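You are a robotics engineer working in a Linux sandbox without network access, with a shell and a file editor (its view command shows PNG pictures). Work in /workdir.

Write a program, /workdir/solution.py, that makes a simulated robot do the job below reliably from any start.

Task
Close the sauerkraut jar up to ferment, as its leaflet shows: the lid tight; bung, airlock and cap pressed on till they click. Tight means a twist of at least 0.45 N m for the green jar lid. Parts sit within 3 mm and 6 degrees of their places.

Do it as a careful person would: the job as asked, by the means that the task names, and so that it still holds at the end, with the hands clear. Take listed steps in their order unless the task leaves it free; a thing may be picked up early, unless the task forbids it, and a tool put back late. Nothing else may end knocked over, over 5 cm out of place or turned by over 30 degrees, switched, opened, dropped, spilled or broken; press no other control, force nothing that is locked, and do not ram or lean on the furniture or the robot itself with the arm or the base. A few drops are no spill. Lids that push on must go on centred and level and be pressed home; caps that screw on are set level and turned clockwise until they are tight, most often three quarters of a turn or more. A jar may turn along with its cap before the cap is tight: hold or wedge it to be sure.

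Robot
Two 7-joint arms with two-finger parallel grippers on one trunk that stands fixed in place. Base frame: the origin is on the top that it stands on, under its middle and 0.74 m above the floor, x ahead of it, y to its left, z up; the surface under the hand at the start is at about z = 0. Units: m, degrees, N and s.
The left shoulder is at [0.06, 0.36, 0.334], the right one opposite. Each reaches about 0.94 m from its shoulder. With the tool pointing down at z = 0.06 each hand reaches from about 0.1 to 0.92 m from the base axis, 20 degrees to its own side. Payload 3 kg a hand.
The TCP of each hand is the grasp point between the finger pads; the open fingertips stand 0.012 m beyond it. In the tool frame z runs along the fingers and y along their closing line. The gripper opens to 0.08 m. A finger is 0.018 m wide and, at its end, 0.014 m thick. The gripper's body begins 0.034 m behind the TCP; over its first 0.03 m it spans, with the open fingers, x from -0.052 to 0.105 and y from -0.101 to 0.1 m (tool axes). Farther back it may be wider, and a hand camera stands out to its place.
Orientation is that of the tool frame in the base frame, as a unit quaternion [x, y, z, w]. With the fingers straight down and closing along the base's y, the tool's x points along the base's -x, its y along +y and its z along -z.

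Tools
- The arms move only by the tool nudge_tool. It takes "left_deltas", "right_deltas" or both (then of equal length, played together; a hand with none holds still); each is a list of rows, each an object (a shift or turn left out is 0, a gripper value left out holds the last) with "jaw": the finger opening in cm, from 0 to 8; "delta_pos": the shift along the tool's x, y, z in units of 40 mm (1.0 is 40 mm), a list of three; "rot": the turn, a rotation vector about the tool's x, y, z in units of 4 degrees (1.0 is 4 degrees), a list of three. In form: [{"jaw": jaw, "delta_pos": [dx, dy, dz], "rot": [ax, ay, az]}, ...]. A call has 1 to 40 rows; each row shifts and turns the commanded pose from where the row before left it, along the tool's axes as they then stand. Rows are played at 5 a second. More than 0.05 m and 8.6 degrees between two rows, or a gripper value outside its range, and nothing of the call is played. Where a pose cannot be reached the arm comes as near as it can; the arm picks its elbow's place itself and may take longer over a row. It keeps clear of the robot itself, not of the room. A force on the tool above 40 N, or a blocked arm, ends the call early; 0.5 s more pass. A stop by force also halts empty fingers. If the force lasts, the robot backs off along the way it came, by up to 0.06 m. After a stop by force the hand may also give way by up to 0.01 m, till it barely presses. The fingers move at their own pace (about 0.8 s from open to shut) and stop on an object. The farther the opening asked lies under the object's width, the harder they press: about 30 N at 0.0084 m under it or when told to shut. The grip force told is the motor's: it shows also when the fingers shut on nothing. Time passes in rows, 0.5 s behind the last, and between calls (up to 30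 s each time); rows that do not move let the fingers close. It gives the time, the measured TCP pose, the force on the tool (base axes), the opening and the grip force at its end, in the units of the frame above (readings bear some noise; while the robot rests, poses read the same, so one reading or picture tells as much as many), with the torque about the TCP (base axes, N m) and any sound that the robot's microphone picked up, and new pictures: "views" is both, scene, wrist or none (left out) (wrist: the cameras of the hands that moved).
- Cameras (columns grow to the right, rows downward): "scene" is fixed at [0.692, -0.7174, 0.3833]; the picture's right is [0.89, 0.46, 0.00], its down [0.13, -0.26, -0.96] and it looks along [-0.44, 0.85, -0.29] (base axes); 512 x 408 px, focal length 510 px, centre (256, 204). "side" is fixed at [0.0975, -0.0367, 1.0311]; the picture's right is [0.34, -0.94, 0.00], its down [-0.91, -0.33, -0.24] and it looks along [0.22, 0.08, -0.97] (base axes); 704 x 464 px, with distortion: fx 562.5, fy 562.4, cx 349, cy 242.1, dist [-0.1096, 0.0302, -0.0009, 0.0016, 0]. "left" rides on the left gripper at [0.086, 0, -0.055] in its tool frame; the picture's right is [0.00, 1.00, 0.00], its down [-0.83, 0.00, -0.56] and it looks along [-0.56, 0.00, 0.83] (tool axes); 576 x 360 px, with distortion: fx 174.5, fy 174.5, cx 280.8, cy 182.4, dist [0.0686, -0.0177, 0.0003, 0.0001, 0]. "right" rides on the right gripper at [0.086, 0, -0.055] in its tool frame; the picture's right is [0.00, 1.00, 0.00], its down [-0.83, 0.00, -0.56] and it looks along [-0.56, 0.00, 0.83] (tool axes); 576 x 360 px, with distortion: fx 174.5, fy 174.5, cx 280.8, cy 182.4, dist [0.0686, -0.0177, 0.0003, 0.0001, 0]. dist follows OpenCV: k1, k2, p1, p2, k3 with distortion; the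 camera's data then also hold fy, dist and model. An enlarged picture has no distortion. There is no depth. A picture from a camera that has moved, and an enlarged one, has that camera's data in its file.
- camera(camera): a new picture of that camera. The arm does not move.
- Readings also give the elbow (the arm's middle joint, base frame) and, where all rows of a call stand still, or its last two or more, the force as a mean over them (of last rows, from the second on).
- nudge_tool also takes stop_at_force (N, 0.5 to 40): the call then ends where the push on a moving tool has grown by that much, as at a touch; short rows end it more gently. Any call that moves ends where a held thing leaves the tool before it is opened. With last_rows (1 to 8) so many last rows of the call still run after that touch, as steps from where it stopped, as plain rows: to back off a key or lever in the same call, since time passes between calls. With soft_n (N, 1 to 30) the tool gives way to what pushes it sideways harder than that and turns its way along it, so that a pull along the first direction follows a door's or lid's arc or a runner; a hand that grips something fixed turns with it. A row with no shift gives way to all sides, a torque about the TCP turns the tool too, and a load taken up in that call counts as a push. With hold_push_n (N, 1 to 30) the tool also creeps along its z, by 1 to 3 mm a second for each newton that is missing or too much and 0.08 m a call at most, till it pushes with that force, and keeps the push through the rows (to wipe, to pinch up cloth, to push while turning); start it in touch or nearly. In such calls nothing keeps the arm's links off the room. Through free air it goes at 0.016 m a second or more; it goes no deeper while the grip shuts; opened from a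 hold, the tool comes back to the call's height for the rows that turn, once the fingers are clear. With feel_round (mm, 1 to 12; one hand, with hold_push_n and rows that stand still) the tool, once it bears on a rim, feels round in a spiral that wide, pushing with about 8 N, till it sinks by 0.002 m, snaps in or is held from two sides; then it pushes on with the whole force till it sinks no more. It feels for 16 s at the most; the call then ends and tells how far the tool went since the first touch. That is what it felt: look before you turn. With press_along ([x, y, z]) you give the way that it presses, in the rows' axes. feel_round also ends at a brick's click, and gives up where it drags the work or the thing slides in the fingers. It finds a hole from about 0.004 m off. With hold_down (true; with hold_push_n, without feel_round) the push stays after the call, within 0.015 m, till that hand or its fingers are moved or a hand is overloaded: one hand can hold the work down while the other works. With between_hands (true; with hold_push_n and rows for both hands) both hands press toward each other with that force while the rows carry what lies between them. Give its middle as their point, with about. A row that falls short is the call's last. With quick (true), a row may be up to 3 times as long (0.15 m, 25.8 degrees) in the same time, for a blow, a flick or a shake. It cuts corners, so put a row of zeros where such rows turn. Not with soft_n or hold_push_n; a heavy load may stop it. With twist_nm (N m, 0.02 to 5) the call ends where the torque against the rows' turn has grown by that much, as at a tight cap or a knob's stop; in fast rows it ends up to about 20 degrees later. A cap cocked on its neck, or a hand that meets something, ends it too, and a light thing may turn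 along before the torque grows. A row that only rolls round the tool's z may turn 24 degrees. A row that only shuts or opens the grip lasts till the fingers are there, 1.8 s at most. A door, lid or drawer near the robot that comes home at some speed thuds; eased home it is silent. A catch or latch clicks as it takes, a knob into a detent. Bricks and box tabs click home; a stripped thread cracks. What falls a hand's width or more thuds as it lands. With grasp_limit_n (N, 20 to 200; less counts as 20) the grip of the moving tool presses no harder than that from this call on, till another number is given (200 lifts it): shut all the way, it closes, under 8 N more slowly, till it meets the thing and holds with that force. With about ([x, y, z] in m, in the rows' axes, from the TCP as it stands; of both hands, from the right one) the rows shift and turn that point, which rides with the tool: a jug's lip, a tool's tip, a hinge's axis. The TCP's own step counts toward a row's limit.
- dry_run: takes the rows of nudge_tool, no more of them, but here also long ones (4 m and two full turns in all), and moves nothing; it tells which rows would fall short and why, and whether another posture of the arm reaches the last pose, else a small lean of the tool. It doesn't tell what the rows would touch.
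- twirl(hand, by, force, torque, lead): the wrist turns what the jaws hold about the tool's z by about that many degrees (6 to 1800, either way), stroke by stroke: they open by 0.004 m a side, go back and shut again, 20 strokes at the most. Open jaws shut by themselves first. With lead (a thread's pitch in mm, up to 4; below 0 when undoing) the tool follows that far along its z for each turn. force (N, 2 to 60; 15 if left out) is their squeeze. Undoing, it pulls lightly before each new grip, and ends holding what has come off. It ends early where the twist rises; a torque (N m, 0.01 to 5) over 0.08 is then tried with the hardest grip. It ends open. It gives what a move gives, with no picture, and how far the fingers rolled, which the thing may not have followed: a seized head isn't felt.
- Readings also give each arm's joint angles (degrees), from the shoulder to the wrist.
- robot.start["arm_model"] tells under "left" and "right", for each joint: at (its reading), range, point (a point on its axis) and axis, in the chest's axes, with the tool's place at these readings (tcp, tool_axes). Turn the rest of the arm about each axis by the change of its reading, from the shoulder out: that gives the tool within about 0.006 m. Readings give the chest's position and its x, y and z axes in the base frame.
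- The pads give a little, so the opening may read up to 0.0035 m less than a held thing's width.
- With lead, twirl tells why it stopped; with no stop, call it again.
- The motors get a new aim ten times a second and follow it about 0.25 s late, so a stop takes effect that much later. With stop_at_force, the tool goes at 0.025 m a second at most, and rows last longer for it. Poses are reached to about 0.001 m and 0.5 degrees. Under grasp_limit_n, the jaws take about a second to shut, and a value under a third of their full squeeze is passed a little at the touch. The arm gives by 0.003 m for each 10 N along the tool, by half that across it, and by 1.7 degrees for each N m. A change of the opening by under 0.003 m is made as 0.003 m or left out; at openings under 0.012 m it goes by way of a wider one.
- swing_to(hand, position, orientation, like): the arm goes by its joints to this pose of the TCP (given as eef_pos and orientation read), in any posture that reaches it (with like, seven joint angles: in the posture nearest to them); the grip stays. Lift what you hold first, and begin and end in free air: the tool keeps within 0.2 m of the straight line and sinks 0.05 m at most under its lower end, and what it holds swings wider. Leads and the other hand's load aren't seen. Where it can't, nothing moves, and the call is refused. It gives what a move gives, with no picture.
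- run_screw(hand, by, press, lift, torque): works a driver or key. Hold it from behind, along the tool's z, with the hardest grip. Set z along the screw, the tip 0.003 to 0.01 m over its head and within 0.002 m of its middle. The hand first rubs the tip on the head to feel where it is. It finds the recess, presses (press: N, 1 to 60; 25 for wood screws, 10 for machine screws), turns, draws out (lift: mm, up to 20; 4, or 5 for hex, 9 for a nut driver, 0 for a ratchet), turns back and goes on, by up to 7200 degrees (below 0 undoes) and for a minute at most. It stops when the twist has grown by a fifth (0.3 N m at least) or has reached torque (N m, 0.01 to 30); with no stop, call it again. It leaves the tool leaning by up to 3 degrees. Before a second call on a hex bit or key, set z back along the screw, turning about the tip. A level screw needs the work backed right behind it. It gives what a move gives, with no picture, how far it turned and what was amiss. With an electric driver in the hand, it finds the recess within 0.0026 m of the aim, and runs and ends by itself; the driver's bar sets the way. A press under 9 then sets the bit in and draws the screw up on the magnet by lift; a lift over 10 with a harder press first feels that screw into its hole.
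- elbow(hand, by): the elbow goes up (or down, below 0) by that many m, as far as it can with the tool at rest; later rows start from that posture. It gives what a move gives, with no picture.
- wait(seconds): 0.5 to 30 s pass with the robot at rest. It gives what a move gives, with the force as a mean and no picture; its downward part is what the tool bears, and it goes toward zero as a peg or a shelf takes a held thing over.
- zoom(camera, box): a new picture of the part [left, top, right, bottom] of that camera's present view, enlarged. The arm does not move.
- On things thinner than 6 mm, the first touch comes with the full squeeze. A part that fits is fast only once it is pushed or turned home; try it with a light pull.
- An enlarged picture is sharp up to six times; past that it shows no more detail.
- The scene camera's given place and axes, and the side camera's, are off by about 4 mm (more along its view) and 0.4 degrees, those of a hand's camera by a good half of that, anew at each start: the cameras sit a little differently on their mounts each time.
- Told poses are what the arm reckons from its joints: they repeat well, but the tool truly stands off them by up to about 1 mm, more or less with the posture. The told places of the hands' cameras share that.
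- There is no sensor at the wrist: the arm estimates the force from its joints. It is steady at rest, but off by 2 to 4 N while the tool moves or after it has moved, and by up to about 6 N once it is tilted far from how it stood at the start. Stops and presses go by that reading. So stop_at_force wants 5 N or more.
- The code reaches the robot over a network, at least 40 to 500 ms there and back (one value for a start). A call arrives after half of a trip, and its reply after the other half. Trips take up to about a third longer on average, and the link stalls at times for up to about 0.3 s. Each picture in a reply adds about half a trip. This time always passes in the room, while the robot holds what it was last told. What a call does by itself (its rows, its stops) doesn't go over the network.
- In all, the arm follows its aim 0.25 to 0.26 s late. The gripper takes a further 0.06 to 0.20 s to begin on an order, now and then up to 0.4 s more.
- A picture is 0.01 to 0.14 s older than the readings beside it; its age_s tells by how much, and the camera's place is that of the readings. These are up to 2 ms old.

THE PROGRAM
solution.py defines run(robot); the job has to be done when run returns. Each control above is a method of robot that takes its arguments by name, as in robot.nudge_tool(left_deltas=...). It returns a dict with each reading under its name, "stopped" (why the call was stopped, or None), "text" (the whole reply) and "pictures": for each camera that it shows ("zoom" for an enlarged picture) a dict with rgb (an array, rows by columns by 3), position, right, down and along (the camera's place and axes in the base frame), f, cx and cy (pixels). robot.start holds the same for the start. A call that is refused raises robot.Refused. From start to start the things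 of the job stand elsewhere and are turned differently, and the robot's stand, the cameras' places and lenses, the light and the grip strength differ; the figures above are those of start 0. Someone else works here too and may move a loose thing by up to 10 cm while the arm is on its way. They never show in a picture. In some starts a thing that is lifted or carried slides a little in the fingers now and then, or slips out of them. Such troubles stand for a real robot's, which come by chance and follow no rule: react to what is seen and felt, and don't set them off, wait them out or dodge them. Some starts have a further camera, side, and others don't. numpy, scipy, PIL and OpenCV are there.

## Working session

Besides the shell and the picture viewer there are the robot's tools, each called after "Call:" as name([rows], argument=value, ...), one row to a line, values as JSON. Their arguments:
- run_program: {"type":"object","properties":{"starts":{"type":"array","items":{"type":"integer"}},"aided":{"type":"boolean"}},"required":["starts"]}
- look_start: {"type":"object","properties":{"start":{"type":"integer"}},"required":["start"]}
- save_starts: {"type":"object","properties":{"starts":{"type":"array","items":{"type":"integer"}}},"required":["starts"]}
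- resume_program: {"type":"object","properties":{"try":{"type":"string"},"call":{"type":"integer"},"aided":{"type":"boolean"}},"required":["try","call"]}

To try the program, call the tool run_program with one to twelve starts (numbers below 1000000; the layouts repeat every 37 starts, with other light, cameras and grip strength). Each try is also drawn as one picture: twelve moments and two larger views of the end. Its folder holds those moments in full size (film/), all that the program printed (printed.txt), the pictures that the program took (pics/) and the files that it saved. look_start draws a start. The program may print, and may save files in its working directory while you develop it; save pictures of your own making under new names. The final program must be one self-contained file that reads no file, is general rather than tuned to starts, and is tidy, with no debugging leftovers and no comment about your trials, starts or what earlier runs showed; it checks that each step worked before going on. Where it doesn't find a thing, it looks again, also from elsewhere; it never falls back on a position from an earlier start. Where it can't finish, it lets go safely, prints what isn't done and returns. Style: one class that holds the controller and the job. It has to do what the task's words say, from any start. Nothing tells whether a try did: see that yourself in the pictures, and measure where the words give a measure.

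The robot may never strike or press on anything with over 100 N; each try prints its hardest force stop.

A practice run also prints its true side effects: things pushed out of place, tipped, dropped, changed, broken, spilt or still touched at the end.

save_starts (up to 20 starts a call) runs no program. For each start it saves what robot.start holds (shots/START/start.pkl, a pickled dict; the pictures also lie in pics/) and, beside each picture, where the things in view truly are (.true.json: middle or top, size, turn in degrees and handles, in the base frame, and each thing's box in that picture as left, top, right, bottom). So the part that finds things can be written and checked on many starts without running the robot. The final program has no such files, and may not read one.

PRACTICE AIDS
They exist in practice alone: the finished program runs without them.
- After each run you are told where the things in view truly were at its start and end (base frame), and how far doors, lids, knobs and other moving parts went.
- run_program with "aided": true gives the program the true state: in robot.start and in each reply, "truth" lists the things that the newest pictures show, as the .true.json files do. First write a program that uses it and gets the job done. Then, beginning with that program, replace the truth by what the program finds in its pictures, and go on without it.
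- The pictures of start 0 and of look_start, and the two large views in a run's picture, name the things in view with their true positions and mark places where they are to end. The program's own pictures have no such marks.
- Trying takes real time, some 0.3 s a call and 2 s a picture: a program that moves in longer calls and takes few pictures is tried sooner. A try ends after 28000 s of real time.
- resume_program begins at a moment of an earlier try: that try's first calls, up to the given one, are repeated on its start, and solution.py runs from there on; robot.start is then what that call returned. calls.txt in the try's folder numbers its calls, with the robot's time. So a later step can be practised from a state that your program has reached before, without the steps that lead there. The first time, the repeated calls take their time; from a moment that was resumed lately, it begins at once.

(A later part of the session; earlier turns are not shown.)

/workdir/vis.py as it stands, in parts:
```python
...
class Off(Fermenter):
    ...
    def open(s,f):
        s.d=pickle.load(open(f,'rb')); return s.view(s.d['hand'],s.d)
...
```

```bash
cd /workdir; ./sm 082 280; ./lg 082_start110 240 | grep -n -E "lid|TWIST|run down|TROUBLE" | head -80
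```

```text
## 082_start103
[46 58]    refused swing_to left [ 10.    5.7 -24.2 152.1 -99.5  -8.5 -37.1] it found no way there; nothing moved
[175 238] * run down False 235 [-1.9  1.7 12. ]
[227 300] * TWIST True 29 -2/13/2 3/12/3 5/16/2 12/12/1 35/12/2 30/16/1 71/22/2 57/22/2 30/24/2 41/25/3 76/24/3 75/24/4 z 139.5 jar -20 rel 90
[241 318] !! MOVED bung [0.298, -0.079, 0.022] 0 -> [0.323, -0.127, 0.023] 45
[242 323] !! MOVED bung [0.323, -0.127, 0.023] 45 -> [0.327, -0.135, 0.021] 90
[243 324] * TROUBLE Trouble('the bung is not where it was') 
[334 459] * LAY ANEW bell
[351 524] !! MOVED bell [0.42, -0.281, 0.02] 90 -> [0.416, -0.278, 0.01] 89
[419 626] FINAL guard [-1 -1 97] t0 weight [-2  0 98] t0 seal [  0   0 117] t0 lid [  0   0 123] t0 bung [  0   0 141] t0 body [  0   0 172] t0 bell [  0  -1 182] t0 cap [  0   0 207] t0
## 082_start104
[77 136] * centred guard [-0.5  0.2  0.2] true [-1.  0.] 0
[93 176]    refused swing_to left [ 14.    6.1  21.3 148.6  61.2   3.8 -56.9] it found no way there; nothing moved
[190 350] * run down False 236 [-0.3 -3.6 10.2]
[222 406] * TWIST True 9 19/12/4 27/10/2 26/15/1 29/20/5 40/23/4 50/23/4 61/26/2 68/26/2 82/26/3 z 139.5 jar -80 rel 244
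[318 586] * LAY ANEW bell
[330 644] !! MOVED bell [0.379, -0.339, 0.02] 90 -> [0.371, -0.332, 0.01] 89
[368 719] !! MOVED cap [0.283, -0.225, 0.012] 16 -> [0.232, -0.253, 0.007] 0
[371 730] * TROUBLE Trouble('the fingers did not close on the cap') 
[426 841] FINAL guard [-1  1 97] t0 weight [-1  1 98] t0 seal [  0   0 117] t0 lid [  0   0 123] t0 bung [  0   0 141] t0 body [  0   0 172] t0 bell [ -2   1 182] t0 cap [  0   0 207] t0
## 082_start107
[104 170] !! MOVED weight [0.259, 0.049, 0.098] 0 -> [0.263, 0.049, 0.099] 0
[111 178] * centred weight [ 0.8 -0.   0.9] true [0. 0.] 0
[199 313] * run down False 236 [ 0.6  2.8 14.6]
[229 358] * TWIST True 7 14/12/3 19/12/4 45/15/3 48/15/1 59/21/2 67/24/3 69/23/0 z 139.0 jar 63 rel 32
[331 528]    refused swing_to right [ 14.3   0.2  46.3 147.7  90.3   7.3 -44.3] it found no way there; nothing moved
[390 619] FINAL guard [ 0  0 97] t0 weight [ 1  0 98] t0 seal [  1   0 117] t0 lid [  0   0 123] t0 bung [  0   0 141] t0 body [  0   0 172] t0 bell [  0   0 182] t0 cap [  0   0 207] t0
## 082_start110
[103 162] * centred weight [ 0.2 -0.3  0.9] true [ 0. -1.] 0
[156 245] * TROUBLE Trouble('the lid has slipped out of the fingers') 
[195 311] * run down False 228 [ 2.3  0.5 11.7]
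[236 369] * TWIST False 18 36/20/0 35/22/1 51/25/1 56/25/0 51/26/0 33/23/2 52/24/0 32/25/1 54/25/0 54/27/2 55/25/0 39/27/1 z 139.4 jar -15 rel 64
[280 424] * TWIST False 26 54/23/0 36/24/1 50/24/3 64/27/1 46/23/3 48/28/2 38/25/0 49/27/2 20/22/2 36/27/1 37/26/2 31/27/2 z 139.3 jar -40 rel 65
[324 478] * TWIST False 26 36/24/1 39/27/2 62/27/2 45/27/1 44/26/1 59/30/1 19/27/0 46/27/2 56/26/1 49/29/0 50/26/1 53/29/0 z 139.3 jar -73 rel 65
[360 523] * TWIST False 18 38/25/1 38/27/1 27/29/2 30/29/2 19/27/1 39/29/1 38/28/1 52/32/1 45/29/1 47/32/2 49/29/2 44/28/3 z 139.3 jar -91 rel 65
[386 554] * TWIST True 8 3/15/0 29/13/2 31/18/2 42/23/2 39/27/1 59/30/1 60/29/1 69/27/2 z 139.3 jar -97 rel 65
[408 595] * TROUBLE Trouble('the fingers did not close on the bung') 
[420 612] * LAY ANEW bung
[429 656] !! MOVED bung [0.287, -0.046, 0.013] 0 -> [0.335, -0.036, 0.013] 180
[436 675] !! MOVED bung [0.34, -0.36, 0.024] 105 -> [0.332, -0.365, 0.012] 66
[598 946] FINAL guard [-2 -2 97] t0 weight [-1 -1 98] t0 seal [  0   0 117] t0 lid [  0   0 123] t0 bung [  0   0 141] t0 body [  0   0 172] t0 bell [  0  -1 182] t0 cap [  0   0 207] t0
52:[145 226] === add lid
53:[148 229] v43 inspect lid OK sup 0.92 fill 0.77 at [349.  229.6  27.7] tilt 0.1 err [-0.  -0.4 -0.3] 0 0.9s
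54:[148 229] take lid left tcp [ 0.  -0.  35.4] tilt 0 open 0.0592 [ 18.7  -9.7   6.6 171.    3.9  18.7 -38. ]
55:[151 234] v44 take lid OK sup 0.89 fill 0.72 at [349.1 229.4  27.9] tilt 0.1 err [ 0.1 -0.6 -0.1] 0 0.1s
57:[156 245] * TROUBLE Trouble('the lid has slipped out of the fingers') 
58:[157 247] === add lid
59:[161 253] v45 inspect lid OK sup 0.91 fill 0.76 at [348.5 231.4  27.9] tilt 0.4 err [-0.5  0.4 -0.1] 0 0.9s
60:[161 253] take lid left tcp [ 0.  -0.  35.4] tilt 0 open 0.0592 [  19.7   -9.8    5.1  171.     2.    19.1 -110. ]
61:[164 258] v46 take lid OK sup 0.89 fill 0.75 at [348.9 230.9  28. ] tilt 0.2 err [-0.1 -0.1  0. ] 0 0.1s
64:[173 273] v47 check_load lid OK sup 0.89 fill 0.53 at [421.1  47.4 170.8] tilt 0.5 err [ 0.1 -0.6 -0.2] 0 0.4s
69:[184 287] v50 seen_on_seat lid OK sup 0.88 fill 0.65 at [420.8  47.4 131.4] tilt 0.3 err [-0.2 -0.6  0.4] 0 0.2s
70:[184 287] * off seat lid True [0.1 6.5 0. ]
71:[185 287] * grip lid 540 jar -2 rel 239
73:[195 311] * run down False 228 [ 2.3  0.5 11.7]
75:[202 318] v52 seen_on_seat lid OK sup 0.91 fill 0.82 at [422.   47.9 127.1] tilt 0.5 err [-0.  -0.1  0.1] 0 0.2s
76:[202 318] * off seat lid True [0.3 1.8 0.5]
77:[203 318] * grip lid 228 jar -3 rel 190
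79:[217 347] * run down True 0 [-1.4 -0.1 13.3]
80:[236 369] * TWIST False 18 36/20/0 35/22/1 51/25/1 56/25/0 51/26/0 33/23/2 52/24/0 32/25/1 54/25/0 54/27/2 55/25/0 39/27/1 z 139.4 jar -15 rel 64
82:[243 376] v54 seen_on_seat lid OK sup 0.89 fill 0.76 at [422.6  48.3 123.5] tilt 0.3 err [-0.4  0.3  0.5] 0 0.2s
83:[243 376] * off seat lid True [ 0.2 -1.9  0.2]
84:[244 376] * grip lid 0 jar -16 rel 64
87:[253 393] * run down True 0 [-0.5  2.5 10.1]
89:[280 424] * TWIST False 26 54/23/0 36/24/1 50/24/3 64/27/1 46/23/3 48/28/2 38/25/0 49/27/2 20/22/2 36/27/1 37/26/2 31/27/2 z 139.3 jar -40 rel 65
91:[287 432] v56 seen_on_seat lid OK sup 0.86 fill 0.64 at [423.6  47.1 123.7] tilt 0.4 err [-0.4  0.1  0.7] 0 0.2s
92:[287 432] * off seat lid True [ 0.  -1.6  0.4]
93:[288 432] * grip lid 0 jar -41 rel 65
96:[297 447] * run down True 0 [-0.3  1.1 11.8]
98:[324 478] * TWIST False 26 36/24/1 39/27/2 62/27/2 45/27/1 44/26/1 59/30/1 19/27/0 46/27/2 56/26/1 49/29/0 50/26/1 53/29/0 z 139.3 jar -73 rel 65
100:[331 486] v58 seen_on_seat lid OK sup 0.86 fill 0.64 at [423.   46.3 123.7] tilt 0.3 err [-0.  -0.7  0.7] 0 0.2s
101:[331 486] * off seat lid True [ 0.1 -1.2  0.2]
102:[332 486] * grip lid 0 jar -75 rel 65
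104:[341 501] * run down True 0 [-1.4  0.3 12.7]
105:[360 523] * TWIST False 18 38/25/1 38/27/1 27/29/2 30/29/2 19/27/1 39/29/1 38/28/1 52/32/1 45/29/1 47/32/2 49/29/2 44/28/3 z 139.3 jar -91 rel 65
107:[367 530] v60 seen_on_seat lid OK sup 0.88 fill 0.64 at [423.   44.6 123.7] tilt 0.3 err [ 0.  -0.4  0.7] 0 0.2s
108:[367 530] * off seat lid True [ 0.1 -1.2  0.4]
109:[368 530] * grip lid 0 jar -91 rel 65
111:[377 545] * run down True 0 [-0.3  0.9 13.5]
112:[386 554] * TWIST True 8 3/15/0 29/13/2 31/18/2 42/23/2 39/27/1 59/30/1 60/29/1 69/27/2 z 139.3 jar -97 rel 65
114:[393 562] v62 seen_on_seat lid OK sup 0.88 fill 0.65 at [422.9  42.1 123.8] tilt 0.3 err [-0.1 -0.9  0.8] 0 0.2s
115:[393 562] * off seat lid True [ 0.  -0.9  0.4]
116:[393 562] now guard [-2 -2 97] t0 weight [-1 -1 98] t0 lid [  0   0 123] t0
122:[408 595] * TROUBLE Trouble('the fingers did not close on the bung') 
141:[457 713] v73 check_host lid OK sup 0.84 fill 0.78 at [422.9  42.8 123.9] tilt 0.2 err [-0.1 -0.2  0.9] 0 0.1s
145:[464 723] v75 check_host lid OK sup 0.83 fill 0.80 at [422.7  43.  123.7] tilt 0.3 err [-0.3 -0.   0.7] 0 0.1s
148:[473 738] v76 check_host lid OK sup 0.85 fill 0.64 at [422.4  42.9 123.7] tilt 0.3 err [-0.6 -0.1  0.7] 0 0.1s
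165:[519 815] v82 check_host lid OK sup 0.80 fill 0.53 at [422.5  43.3 123.7] tilt 0.4 err [-0.5  0.3  0.7] 0 0.1s
197:[583 923] v94 check_host lid OK sup 0.80 fill 0.46 at [422.6  43.1 123.4] tilt 0.3 err [-0.4  0.1  0.4] 0 0.1s
203:[598 946] FINAL guard [-2 -2 97] t0 weight [-1 -1 98] t0 seal [  0   0 117] t0 lid [  0   0 123] t0 bung [  0   0 141] t0 body [  0   0 172] t0 bell [  0  -1 182] t0 cap [  0   0 207] t0
```

```bash
cd /workdir; for d in runs/06[5-9]_* runs/07*_* runs/082_*; do [ -f $d/log.txt ] && grep -H "TWIST" $d/log.txt | sed 's#runs/##; s#/log.txt:# #' | awk '{s=$1" "$6" n="$7" |"; m=0; for(i=8;i<=NF;i++){ if($i ~ /\//) {split($i,a,"/"); s=s" "a[1]} else if ($i=="jar") s=s" jar "$(i+1)}; print s}'; done | awk '$2=="False" || substr($3,3)+0>11' | cut -c1-150; echo; for d in runs/06[5-9]_* runs/07*_* runs/082_*; do [ -f $d/log.txt ] && grep -c "TWIST True" $d/log.txt; done | sort | uniq -c; ls -d runs/*_start36 runs/*_start73 2>/dev/null
```

```text
067_start1 False n=2 | 6 10 jar 52
067_start7 False n=4 | 26 37 48 35 jar 24
070_start7 False n=14 | 23 29 38 60 59 42 51 59 45 53 19 11
070_start7 True n=13 | 20 40 29 22 46 28 40 47 64 50 72 109
070_start7 False n=2 | 31 18
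070_start7 False n=10 | 24 17 25 16 30 44 46 50 46 50
070_start7 False n=4 | 43 48 19 30
071_start1 True n=13 | 28 14 33 43 47 57 63 47 33 55 72 78
071_start1 False n=15 | 45 39 43 48 46 24 45 49 -5 37 62 59
071_start1 True n=16 | 31 40 45 57 29 9 13 53 47 45 70 73
071_start1 True n=17 | 45 52 52 50 67 39 -8 19 51 46 62 75
071_start10 True n=12 | 25 27 9 39 40 29 27 -1 40 64 66 64
071_start10 True n=12 | 24 8 11 20 16 10 11 3 39 55 58 75
071_start10 True n=13 | 22 33 41 45 56 33 46 55 11 54 73 78
071_start10 True n=18 | 46 45 46 54 51 31 45 61 70 45 63 65
071_start10 True n=14 | 3 40 37 46 43 37 33 52 -3 34 73 75
071_start10 True n=12 | 13 24 10 36 39 47 47 50 56 56 68 73
071_start12 True n=16 | 59 41 49 51 49 50 44 54 46 51 75 71
071_start12 True n=13 | 19 37 32 37 50 57 52 57 56 62 55 56
071_start12 True n=15 | 22 20 24 20 19 37 51 66 48 57 58 75
071_start12 True n=15 | 38 31 34 25 34 41 40 48 51 60 72 76
071_start12 True n=12 | 3 2 15 7 24 22 34 47 58 55 64 65
071_start12 True n=12 | 25 32 37 30 30 11 18 41 49 55 63 72
071_start14 True n=13 | 31 29 28 33 38 55 61 55 63 57 52 56
071_start15 False n=14 | 29 41 48 56 45 59 54 36 47 44 43 42
071_start15 False n=16 | 37 51 16 33 27 23 28 39 42 38 45 44
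071_start15 True n=14 | 28 48 57 63 42 48 54 58 57 42 58 71
071_start15 False n=8 | 18 24 28 42 45 56 32 33
071_start15 True n=18 | -20 0 -10 5 28 39 49 62 68 51 50 68
071_start15 False n=15 | 26 20 27 50 45 47 43 37 37 28 28 32
071_start16 True n=16 | 16 0 14 48 47 54 52 52 39 60 70 74
071_start16 True n=17 | 33 31 12 10 21 14 33 37 44 49 62 78
071_start16 False n=15 | 24 52 64 44 39 52 51 44 47 37 47 47
071_start16 False n=15 | 46 23 24 35 42 62 55 50 56 47 50 49
071_start17 True n=12 | 5 13 26 27 46 49 48 61 50 58 64 70
071_start17 True n=13 | 17 17 35 39 33 25 32 14 47 44 64 75
071_start17 True n=12 | 20 35 21 37 30 26 41 28 1 50 67 73
071_start17 False n=15 | 33 29 53 56 39 55 63 37 65 67 30 46
071_start18 True n=12 | -2 22 44 40 57 53 39 47 52 50 70 66
071_start18 False n=16 | 29 43 55 47 57 49 55 29 68 39 45 70
071_start18 True n=16 | 35 34 34 5 21 31 -17 38 41 50 78 68
071_start18 True n=17 | 37 43 11 36 52 53 53 53 51 58 69 61
071_start18 True n=16 | 13 24 47 48 56 31 46 59 64 63 52 57
071_start18 False n=13 | 53 42 54 51 -16 -6 12 -12 -6 16 4 22
071_start18 False n=40 | 20 9 7 12 13 16 10 6 7 14 9 7
071_start18 False n=27 | 34 33 30 35 40 54 57 39 17 38 29 35
071_start18 False n=40 | 7 20 4 1 9 9 1 7 -3 -6 9 5
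071_start19 True n=14 | 15 33 40 47 53 26 37 56 42 59 69 92
071_start19 True n=13 | 39 42 39 16 28 25 20 32 46 55 66 75
071_start19 True n=16 | 11 29 37 19 23 48 51 59 54 56 68 63
071_start20 True n=22 | 25 23 20 21 26 10 40 51 53 58 73 76
071_start20 False n=16 | 45 55 32 46 46 44 47 47 44 51 32 27
071_start20 True n=12 | -3 10 21 28 41 40 42 40 61 64 60 84
071_start20 False n=13 | 11 8 34 34 32 48 21 30 40 38 36 20
071_start22 True n=17 | 47 58 57 38 27 21 29 36 42 65 59 64
071_start22 True n=13 | 8 0 20 29 15 39 38 40 39 60 65 65
071_start22 True n=16 | 39 27 37 14 -10 52 35 58 51 67 58 64
071_start22 True n=12 | 8 27 23 37 50 55 70 57 50 46 56 64
071_start22 True n=19 | 38 35 39 39 33 60 26 53 59 57 55 81
071_start22 True n=15 | 15 15 34 18 27 35 -1 -17 39 52 63 76
071_start22 True n=14 | 28 21 16 5 26 22 17 53 51 53 67 70
071_start7 True n=12 | 24 42 36 58 55 38 47 42 47 54 78 56
071_start7 True n=13 | 26 43 53 69 36 51 39 40 -5 59 68 75
071_start7 True n=14 | 47 28 35 35 54 47 50 50 59 24 63 77
071_start7 False n=14 | 29 26 38 42 37 3 32 35 33 34 48 67
073_start24 True n=20 | 2 18 1 42 59 58 47 62 47 55 64 56 jar -13
073_start26 False n=16 | 24 50 50 57 62 41 33 48 54 64 58 40 jar 174
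079_start51 True n=13 | 11 15 26 30 15 27 23 19 28 36 62 103 jar 106
079_start55 False n=4 | 1 25 49 59 jar 83
082_start103 True n=29 | -2 3 5 12 35 30 71 57 30 41 76 75 jar -20
082_start110 False n=18 | 36 35 51 56 51 33 52 32 54 54 55 39 jar -15
082_start110 False n=26 | 54 36 50 64 46 48 38 49 20 36 37 31 jar -40
082_start110 False n=26 | 36 39 62 45 44 59 19 46 56 49 50 53 jar -73
082_start110 False n=18 | 38 38 27 30 19 39 38 52 45 47 49 44 jar -91

     13 0
     58 1
      1 11
      1 12
      2 14
      3 15
      5 16
      1 18
runs/073_start36
runs/074_start36
```

```bash
cd /workdir; for d in runs/*_start36; do echo $d; grep -h TWIST $d/log.txt | cut -c1-200; done; sed -n 1,200p runs/082_start110/swings.txt | awk '$1>184 && $1<392'; cat runs/082_start110/calls.txt | sed -n 203,238p | tr '\n' ';'; ls runs/082_start110/*.pkl | grep -v '/v'
```

```text
runs/073_start36
[241 321] * TWIST True 8 18/12/0 15/15/1 27/12/0 21/17/2 34/19/2 49/23/1 64/26/2 82/25/1 z 139.2 jar -5 rel 78
runs/074_start36
186 left [  0.5  -1.3  40.6 140.4   1.4  40.7 -11.2] [  1.   -1.5  40.  140.6   1.7  40.6 -11.4]
187 left [  0.   -1.4  41.  140.5   1.5  40.5  47.8] [  0.8  -1.5  40.2 140.7   1.4  40.2  47.9]
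188 left [ -1.   -1.2  41.9 140.5   1.3  40.4 107. ] [  0.6  -1.1  40.4 140.3   1.2  40.6 107.4]
204 left [-49.1  33.6  94.  135.8 -37.9  60.1 -99.2] [-49.   34.2  94.  135.7 -38.3  60.5 -98.8]
205 left [-41.4  22.6  85.  137.3 -25.2  53.6 -30.2] [-41.5  22.   85.  137.4 -24.5  53.2 -30.8]
206 left [-33.8  10.6  75.9 138.9 -11.7  46.5  38.1] [-31.3   8.7  73.5 139.1  -9.1  46.   36.2]
207 left [-28.7   4.   70.2 139.8  -4.   42.9  71.6] [-25.9   3.6  67.5 139.8  -3.4  42.8  71.3]
208 left [-26.1  -0.7  66.9 140.5   1.   39.8 107. ] [-23.7  -0.8  64.5 140.6   0.8  39.7 107.3]
245 left [-46.8  21.   88.  138.8 -27.   47.7 -52.4] [-47.   21.2  88.3 138.8 -27.3  47.9 -52. ]
246 left [-45.    2.   85.5 140.6  -3.2  39.3   0.1] [-45.2   2.   85.6 140.6  -3.2  39.2   0.3]
289 left [-45.    4.7  85.3 140.2  -7.3  39.6   0.1] [-45.9   5.9  86.3 140.2  -9.4  39.8   1.8]
333 left [-44.5   4.5  85.1 140.2  -7.1  39.6   0.1] [-46.1   4.9  86.5 140.3  -7.5  39.6   0.5]
369 left [-42.    4.4  82.7 140.   -6.9  39.6   0.1] [-42.    4.4  82.6 140.1  -6.7  39.5   0.1]
203 319.2 s camera;204 322.0 s swing_to;205 324.7 s swing_to;206 327.2 s swing_to;207 329.0 s swing_to;208 330.8 s swing_to;209 332.0 s nudge_tool;210 333.4 s nudge_tool;211 335.4 s nudge_tool;212 337.0 s nudge_tool;213 338.9 s nudge_tool;214 340.1 s nudge_tool;215 341.2 s nudge_tool;216 342.4 s nudge_tool;217 347.0 s nudge_tool;218 348.2 s nudge_tool;219 349.4 s nudge_tool;220 350.6 s nudge_tool;221 351.8 s nudge_tool;222 353.0 s nudge_tool;223 354.2 s nudge_tool;224 355.4 s nudge_tool;225 356.6 s nudge_tool;226 357.8 s nudge_tool;227 359.0 s nudge_tool;228 360.2 s nudge_tool;229 361.4 s nudge_tool;230 362.7 s nudge_tool;231 363.9 s nudge_tool;232 365.1 s nudge_tool;233 366.3 s nudge_tool;234 367.6 s nudge_tool;235 368.7 s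 nudge_tool;236 369.0 s camera;237 370.5 s nudge_tool;238 372.3 s nudge_tool;runs/082_start110/s032_add_guard.pkl
runs/082_start110/s037_take_guard.pkl
runs/082_start110/s060_add_weight.pkl
runs/082_start110/s066_take_weight.pkl
runs/082_start110/s103_add_seal.pkl
runs/082_start110/s107_take_seal.pkl
runs/082_start110/s145_add_lid.pkl
runs/082_start110/s148_take_lid.pkl
runs/082_start110/s157_add_lid.pkl
runs/082_start110/s161_take_lid.pkl
runs/082_start110/s393_add_bung.pkl
runs/082_start110/s400_take_bung.pkl
runs/082_start110/s410_add_bung.pkl
runs/082_start110/s420_take_bung.pkl
runs/082_start110/s442_take_bung.pkl
runs/082_start110/s487_add_body.pkl
runs/082_start110/s495_take_body.pkl
runs/082_start110/s529_add_bell.pkl
runs/082_start110/s532_take_bell.pkl
runs/082_start110/s555_add_cap.pkl
runs/082_start110/s559_take_cap.pkl
```

```bash
cd /workdir; ls -la dev | head -60; python - <<'E'
import pickle
d=pickle.load(open('runs/082_start110/v054.pkl','rb'))
print(d['truth']['green jar lid']); print(d['truth']['sauerkraut jar'])
E
grep -h -E "grip lid|TWIST|run down" runs/071_start15/log.txt | cut -c1-200 | head -30; tail -30 runs/071_start15/solution.py | cut -c1-220
```

```text
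total 76
drwxr-xr-x  2 agent agent 4096 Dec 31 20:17 .
drwxr-xr-x 14 agent agent 4096 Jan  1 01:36 ..
-rw-r--r--  1 agent agent 3443 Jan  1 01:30 _res.py
-rw-r--r--  1 agent agent 2349 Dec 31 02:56 collect.py
-rw-r--r--  1 agent agent 1401 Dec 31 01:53 e1.py
-rw-r--r--  1 agent agent 1451 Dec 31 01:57 e2.py
-rw-r--r--  1 agent agent 2040 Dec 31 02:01 e3.py
-rw-r--r--  1 agent agent 1683 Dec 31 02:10 e4.py
-rw-r--r--  1 agent agent 1622 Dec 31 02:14 e5.py
-rw-r--r--  1 agent agent 1623 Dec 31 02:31 e6.py
-rw-r--r--  1 agent agent 1068 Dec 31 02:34 e7.py
-rw-r--r--  1 agent agent 1490 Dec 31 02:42 e8.py
-rw-r--r--  1 agent agent 1408 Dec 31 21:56 exp.py
-rw-r--r--  1 agent agent 3199 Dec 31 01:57 kin0.py
-rw-r--r--  1 agent agent 3357 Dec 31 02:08 lib0.py
-rw-r--r--  1 agent agent 8946 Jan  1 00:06 log.py
-rw-r--r--  1 agent agent 1024 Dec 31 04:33 x1.txt
{'name': 'green jar lid', 'centre': [0.423, 0.048, 0.123], 'size': [0.101, 0.101, 0.037], 'yaw': -80.0, 'tilt': 0, 'foot_top_z': [0.105, 0.142]}
{'name': 'sauerkraut jar', 'centre': [0.423, 0.048, 0.059], 'size': [0.108, 0.108, 0.118], 'yaw': -16.0, 'tilt': 0, 'foot_top_z': [0.0, 0.118]}
[166 247] * grip lid 540 
[180 275] * run down False 234 [-1.5  1.6 15.5]
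[187 282] * grip lid 234 
[201 311] * run down True 0 [-0.2 -0.3  9.2]
[208 318] * grip lid 0 
[224 341] * run down True 0 [-0.1  0.7 10. ]
[232 350] * TWIST True 8 4/10/0 19/10/0 33/12/1 51/17/2 52/18/0 58/21/2 74/23/2 75/23/2 z 139.4 
[247 368] * run down True 0 [ 0.2 -1.   8. ]
[261 385] * TWIST False 14 29/18/3 41/21/2 48/23/2 56/23/2 45/21/0 59/24/3 54/25/3 36/24/3 47/24/2 44/24/2 43/24/2 42/24/2 z 141.4 
[275 402] * run down True -6 [-0.5  1.7 11.4]
[278 405] * TWIST True 3 59/10/2 69/18/3 70/19/2 z 144.1 
[292 422] * run down True -5 [-2.8  1.6 10.5]
[302 434] * TWIST True 10 6/9/0 17/11/2 -8/11/2 29/11/1 11/17/1 38/16/1 62/18/1 52/21/2 69/24/4 71/23/3 z 139.4 
[318 453] * run down True 0 [-2.3  2.7 11.9]
[325 462] * TWIST True 7 7/12/2 38/11/2 38/15/1 48/21/2 58/21/2 67/22/0 74/25/1 z 139.4 
[340 479] * run down True 0 [-2.6  2.3 13.4]
[356 498] * TWIST False 16 37/19/2 51/21/1 16/21/2 33/23/4 27/23/4 23/22/2 28/24/3 39/24/2 42/24/3 38/23/3 45/26/3 44/25/3 z 141.3 
[372 518] * run down True 0 [-2.2  0.1 11. ]
[380 528] * TWIST True 8 -5/11/1 9/11/2 42/14/2 53/15/1 59/20/3 59/20/2 52/23/2 77/22/0 z 142.3 
[397 548] * run down True 0 [ 0.  0. 12.]
[407 560] * TWIST True 10 12/12/0 27/13/2 28/17/0 37/19/1 41/22/2 47/25/3 51/24/1 71/23/2 60/23/1 78/26/1 z 139.3 
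[421 577] * run down True 0 [2.1 1.9 9.8]
[435 594] * TWIST True 14 28/16/2 48/18/0 57/21/0 63/24/1 42/23/0 48/24/1 54/26/0 58/27/2 57/26/0 42/23/0 58/26/2 71/26/2 z 139.0 
[450 611] * run down True 0 [-2.1  2.2 11.3]
[459 622] * TWIST False 8 18/8/1 24/10/0 28/15/1 42/19/2 45/21/2 56/23/2 32/24/1 33/25/3 z 139.4 
[480 646] * run down True 0 [ 3.   0.2 10.3]
[489 657] * TWIST True 9 3/10/2 -3/13/1 17/13/0 31/13/3 49/15/1 48/20/2 61/20/1 51/22/1 75/22/1 z 142.2 
[504 675] * run down True -2 [-1.9  0.8 11.9]
[512 685] * TWIST True 8 37/11/2 49/16/1 57/18/2 61/22/1 55/22/1 57/23/0 60/25/0 75/25/1 z 139.3 
[527 703] * run down True 0 [ 1.1  3.8 12.4]
    def rel():
        s.robot.camera(camera='scene'); T=s.robot.truth; return T[NAMES['jar']]['yaw']-T[NAMES['lid']]['yaw'],T[NAMES['lid']]['yaw'],np.subtract(T[NAMES['guard']]['centre'],T[NAMES['jar']]['centre'])[:2]*1000
    s.yaws=lambda: ''
    oc=s.call; hits=[]
    def call(control,**a):
        r=oc(control,**a)
        if r['stopped'] and 'limit' in r['stopped']: hits.append((sys._getframe(3).f_code.co_name,int(r['stopped'].split('limit at ')[1].split()[0])))
        return r
    s.call=call
    rel0=rel()[0]
    s.grip_lid(hand,600); s.run_down(hand,11); s.leave_lid(hand)
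    s.grip_lid(hand,300); s.thread_left-=25; s.run_down(hand,11); s.leave_lid(hand)
    s.grip_lid(hand,0); first=s.random.integers(4)+int(rel0)
    for k in range(16):
        var=(k+first)%4
        s.glide(hand, shift(Z * max(s.force(hand)[2],0) * 0.00025) @ s.tool(hand), 0.003); base=np.array([*s.tool(hand)[:2,3],s.seat('lid')[2,3]+0.0004])
        s.play(hand,[{'jaw':6.6}],grasp_limit_n=20 if var==3 else 200); s.glide(hand,s.upright(hand,base+0.042*Z))
        s.roll(hand,s.roll_left(hand).mean()+s.random.uniform(-40,0))
        if var in (0,3): s.glide(hand,s.upright(hand,base+0.0375*Z),0.004); s.set_jaws(hand,0)
        else:
            if var==1: s.set_jaws(hand,0.055)
            s.glide(hand,s.upright(hand,base+0.0355*Z),0.004); s.glide(hand,s.upright(hand,base+0.0325*Z),0.001)
            if var==1: s.set_jaws(hand,0)
        r,ly,_=rel(); s.thread_left=(rel0+180-r+180)%360-180; tl=s.thread_left; T=s.tool(hand)
        ga=(np.degrees(np.arctan2(T[1,1],T[0,1]))-ly)%180; op=s.opening(hand); gf=s.reading[hand+'_grip_force']
        hits.clear(); s.run_down(hand,12); z0=s.tool(hand)[2,3]; ok=s.twist_tight(hand,13); z1=s.tool(hand)[2,3]; n=len(s.tw)
        r,_,g=rel(); end=(r-rel0-180+180)%360-180
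        s.bear_on(hand,20); s.roll(hand,-20-s.random.uniform(0,15),PITCH)
        s.log('@ var',var,'ga %.0f op %.1f gf %.0f tl %.0f'%(ga,op*1000,gf,tl),ok,'n',n,'end %.0f'%end,'slip %.1f'%((z0-z1)*1000),'g',g,hits)
    s.play(hand,[{'jaw':8}],grasp_limit_n=200); s.lift(hand,0.05)
```

```bash
cd /workdir; for d in runs/071_*; do echo -n "$d: "; grep -h "@ var" $d/log.txt | awk '{for(i=1;i<=NF;i++){if($i=="end") printf "%s%s ", $(i+1), ($(i-3)=="True"?"":"F")}}'; echo; done; cat dev/e8.py dev/e7.py; cat dev/x1.txt
```

```text
runs/071_start1: 5 4 6 6 6F 5 6 6 6 6 6 6 6 6 6 6 
runs/071_start10: 6 4 6 6 6 6 6 6 6 5 6 6 6 6 6 6 
runs/071_start12: 6 6 5 4 6 6 6 4 5 5 5 5 6 5 5 5 
runs/071_start14: 5 3 3 5 5 3 4 6 5 4 4 5 6 3 4 5 
runs/071_start15: 5 5F 5 6 6 4F 5 6 6 5F 5 6 6 5 5F 5 
runs/071_start16: 5 5 4 4 4 6 4 3 6 5 5 4 6 5 3F 4F 
runs/071_start17: 5 5 5 5 6 6 5 5 6 6 5F 5 5 5 5 5 
runs/071_start18: 4 6 5F 6 5 5 6 5 5 5 5 5 5F 4F 4F 4F 
runs/071_start19: 7 6 6 5 6 6 5 6 6 5 5 6 7 5 6 6 
runs/071_start20: 7 7 6 5 6 6 5F 5 6 6 6 6 6 6 5F 6 
runs/071_start22: 6 4 5 5 5 5 6 5 5 5 5 5 5 5 5 5 
runs/071_start7: 5 6 6 4 4 6 6 6 5 5 5 5 5 6 6 4F 
def run(robot):
    b=B(robot)
    b.upd(robot.camera(camera='side')); b.upd(robot.camera(camera='scene'))
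    def tr(*ns):
        b.upd(robot.camera(camera='side'))
        print('   TRUTH',[(n[-3:],[b.truth[n][k] for k in('centre','yaw','tilt')]) for n in ns])
    h='right'
    jar=np.array([0.347,0.0145,0])
    def N(tag,rows,h='right',**kw):
        r=b.upd(robot.nudge_tool(**{h+'_deltas':rows},**kw)); b.show(h,tag); return r
    for f in (15,29):
        N('press',[{}]*6,hold_push_n=f)
        for i in range(2):
            r=N('turn%d'%f,[{'rot':[0,0,.5]}]*6+[{}]*3,hold_push_n=f,twist_nm=1.0); tr('green jar lid','sauerkraut jar')
    N('press',[{}]*6,hold_push_n=8)
    # wedge
    az=-75; tilt=35
    R=Rz(az)@Ry(-(90-tilt))@DOWN
    d=Rz(az)@np.array([1,0,0.])
    p=jar-d*0.075+[0,0,0.065]
    print('R',R.round(2))
    b.swing('left',p-d*0.12+[0,0,0.15],R)
    b.go('left',p,R,jaw=0.08)
    print(robot.dry_run(left_deltas=b.rows('left',p+d*0.03,R))['text'])
    b.go('left',p+d*0.035,R,step=0.002,stop_at_force=6); b.show('right','other'); tr('green jar lid','sauerkraut jar')
    for i in range(2):
        N('in',[{'delta_pos':list(R.T@d*0.002/0.04)},{},{}],h='left'); b.show('right','other')
    tr('green jar lid','sauerkraut jar')
    for i in range(10):
        r=N('turn',[{'rot':[0,0,.25]}]*3+[{}]*3); b.show('left','other'); tr('green jar lid','sauerkraut jar')
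        if r['stopped'] or r['right_torque'][2]>1.6: break
    b.upd(robot.camera(camera='scene'))
def run(robot):
    b=B(robot)
    b.upd(robot.camera(camera='side')); b.upd(robot.camera(camera='scene'))
    T=lambda n:np.array(b.truth[n]['centre'])
    def tr(*ns):
        b.upd(robot.camera(camera='side'))
        for n in ns: print('   TRUTH',n,[b.truth[n][k] for k in('centre','yaw','tilt')])
    h='right'
    jar=np.array([0.347,0.0145,0])
    def N(tag,rows,**kw):
        r=b.upd(robot.nudge_tool(right_deltas=rows,**kw)); b.show(h,tag); return r
    z=0.1465
    for k in range(4):
        N('back',[{'rot':[0,0,-4.5]}]*10)
        b.go(h,jar+[0,0,z+0.0005]); b.jaw(h,0); tr('green jar lid')
        for i in range(6):
            r=N('turn',[{'rot':[0,0,1.0]}]*7+[{'rot':[0,0,.5]}]+[{}]*2,hold_push_n=8,twist_nm=0.7); tr('green jar lid','sauerkraut jar')
            if r['stopped']: break
        if r['stopped'] or abs(b.truth['sauerkraut jar']['yaw']-90)>10: break
        b.jaw(h,0.065); z=b.pose(h)[0][2]; N('up',[{'delta_pos':[0,0,-0.2]}])
    b.jaw(h,0.065); p,R=b.pose(h); b.go(h,p+[0,0,0.08],R); tr('green jar lid','sauerkraut jar','jar seal')
h=s.load.hand; o=OTHER[h]
def tr(tag):
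    s.robot.camera(camera=h); t=s.robot.truth; j,l=t['sauerkraut jar'],t['green jar lid']
    s.log(tag,'jar',j['yaw'],j['centre'],j['tilt'],'lid',l['yaw'],l['centre'],'rel',(l['yaw']-j['yaw'])%360)
toward=unit(s.tool(o)[:3,2]*[1,1,0]); brace=shift(toward*0.03)@s.tool(o)
s.glide(o,shift(toward*0.01)@brace,0.0015,stop_at_force=6)
along=(toward@s.tool(o)[:3,:3]).tolist()
s.play(h,[{}]*6,hold_push_n=14)
for w in (14,20,26):
    s.play(o,[{}]*8,hold_push_n=w,press_along=along); s.log('lid hand',s.force(h),s.tool(h)[:3,3]*1000); tr('w%d'%w)
    T0=s.tool(h); cmd=0
    for d in (1.5,)*6+(-1.5,)*2:
        s.play(h,[{'rot':[0,0,d/8]}]*2); cmd+=d
        R=[s.reading]+[s.call('wait',seconds=0.5) for k in range(3)]
        r=s.tool(o)[:3,3]-s.tool(h)[:3,3]
        s.log('cmd %.1f went %.2f'%(cmd,turn_of(np.linalg.inv(T0)@s.tool(h))[2]),[x[h+'_torque'][2] for x in R],[round(float(x[o+'_torque'][2]+np.cross(r,x[o+'_ft_force'])[2]),2) for x in R],s.force(h),s.force(o))
    tr('  ')
```

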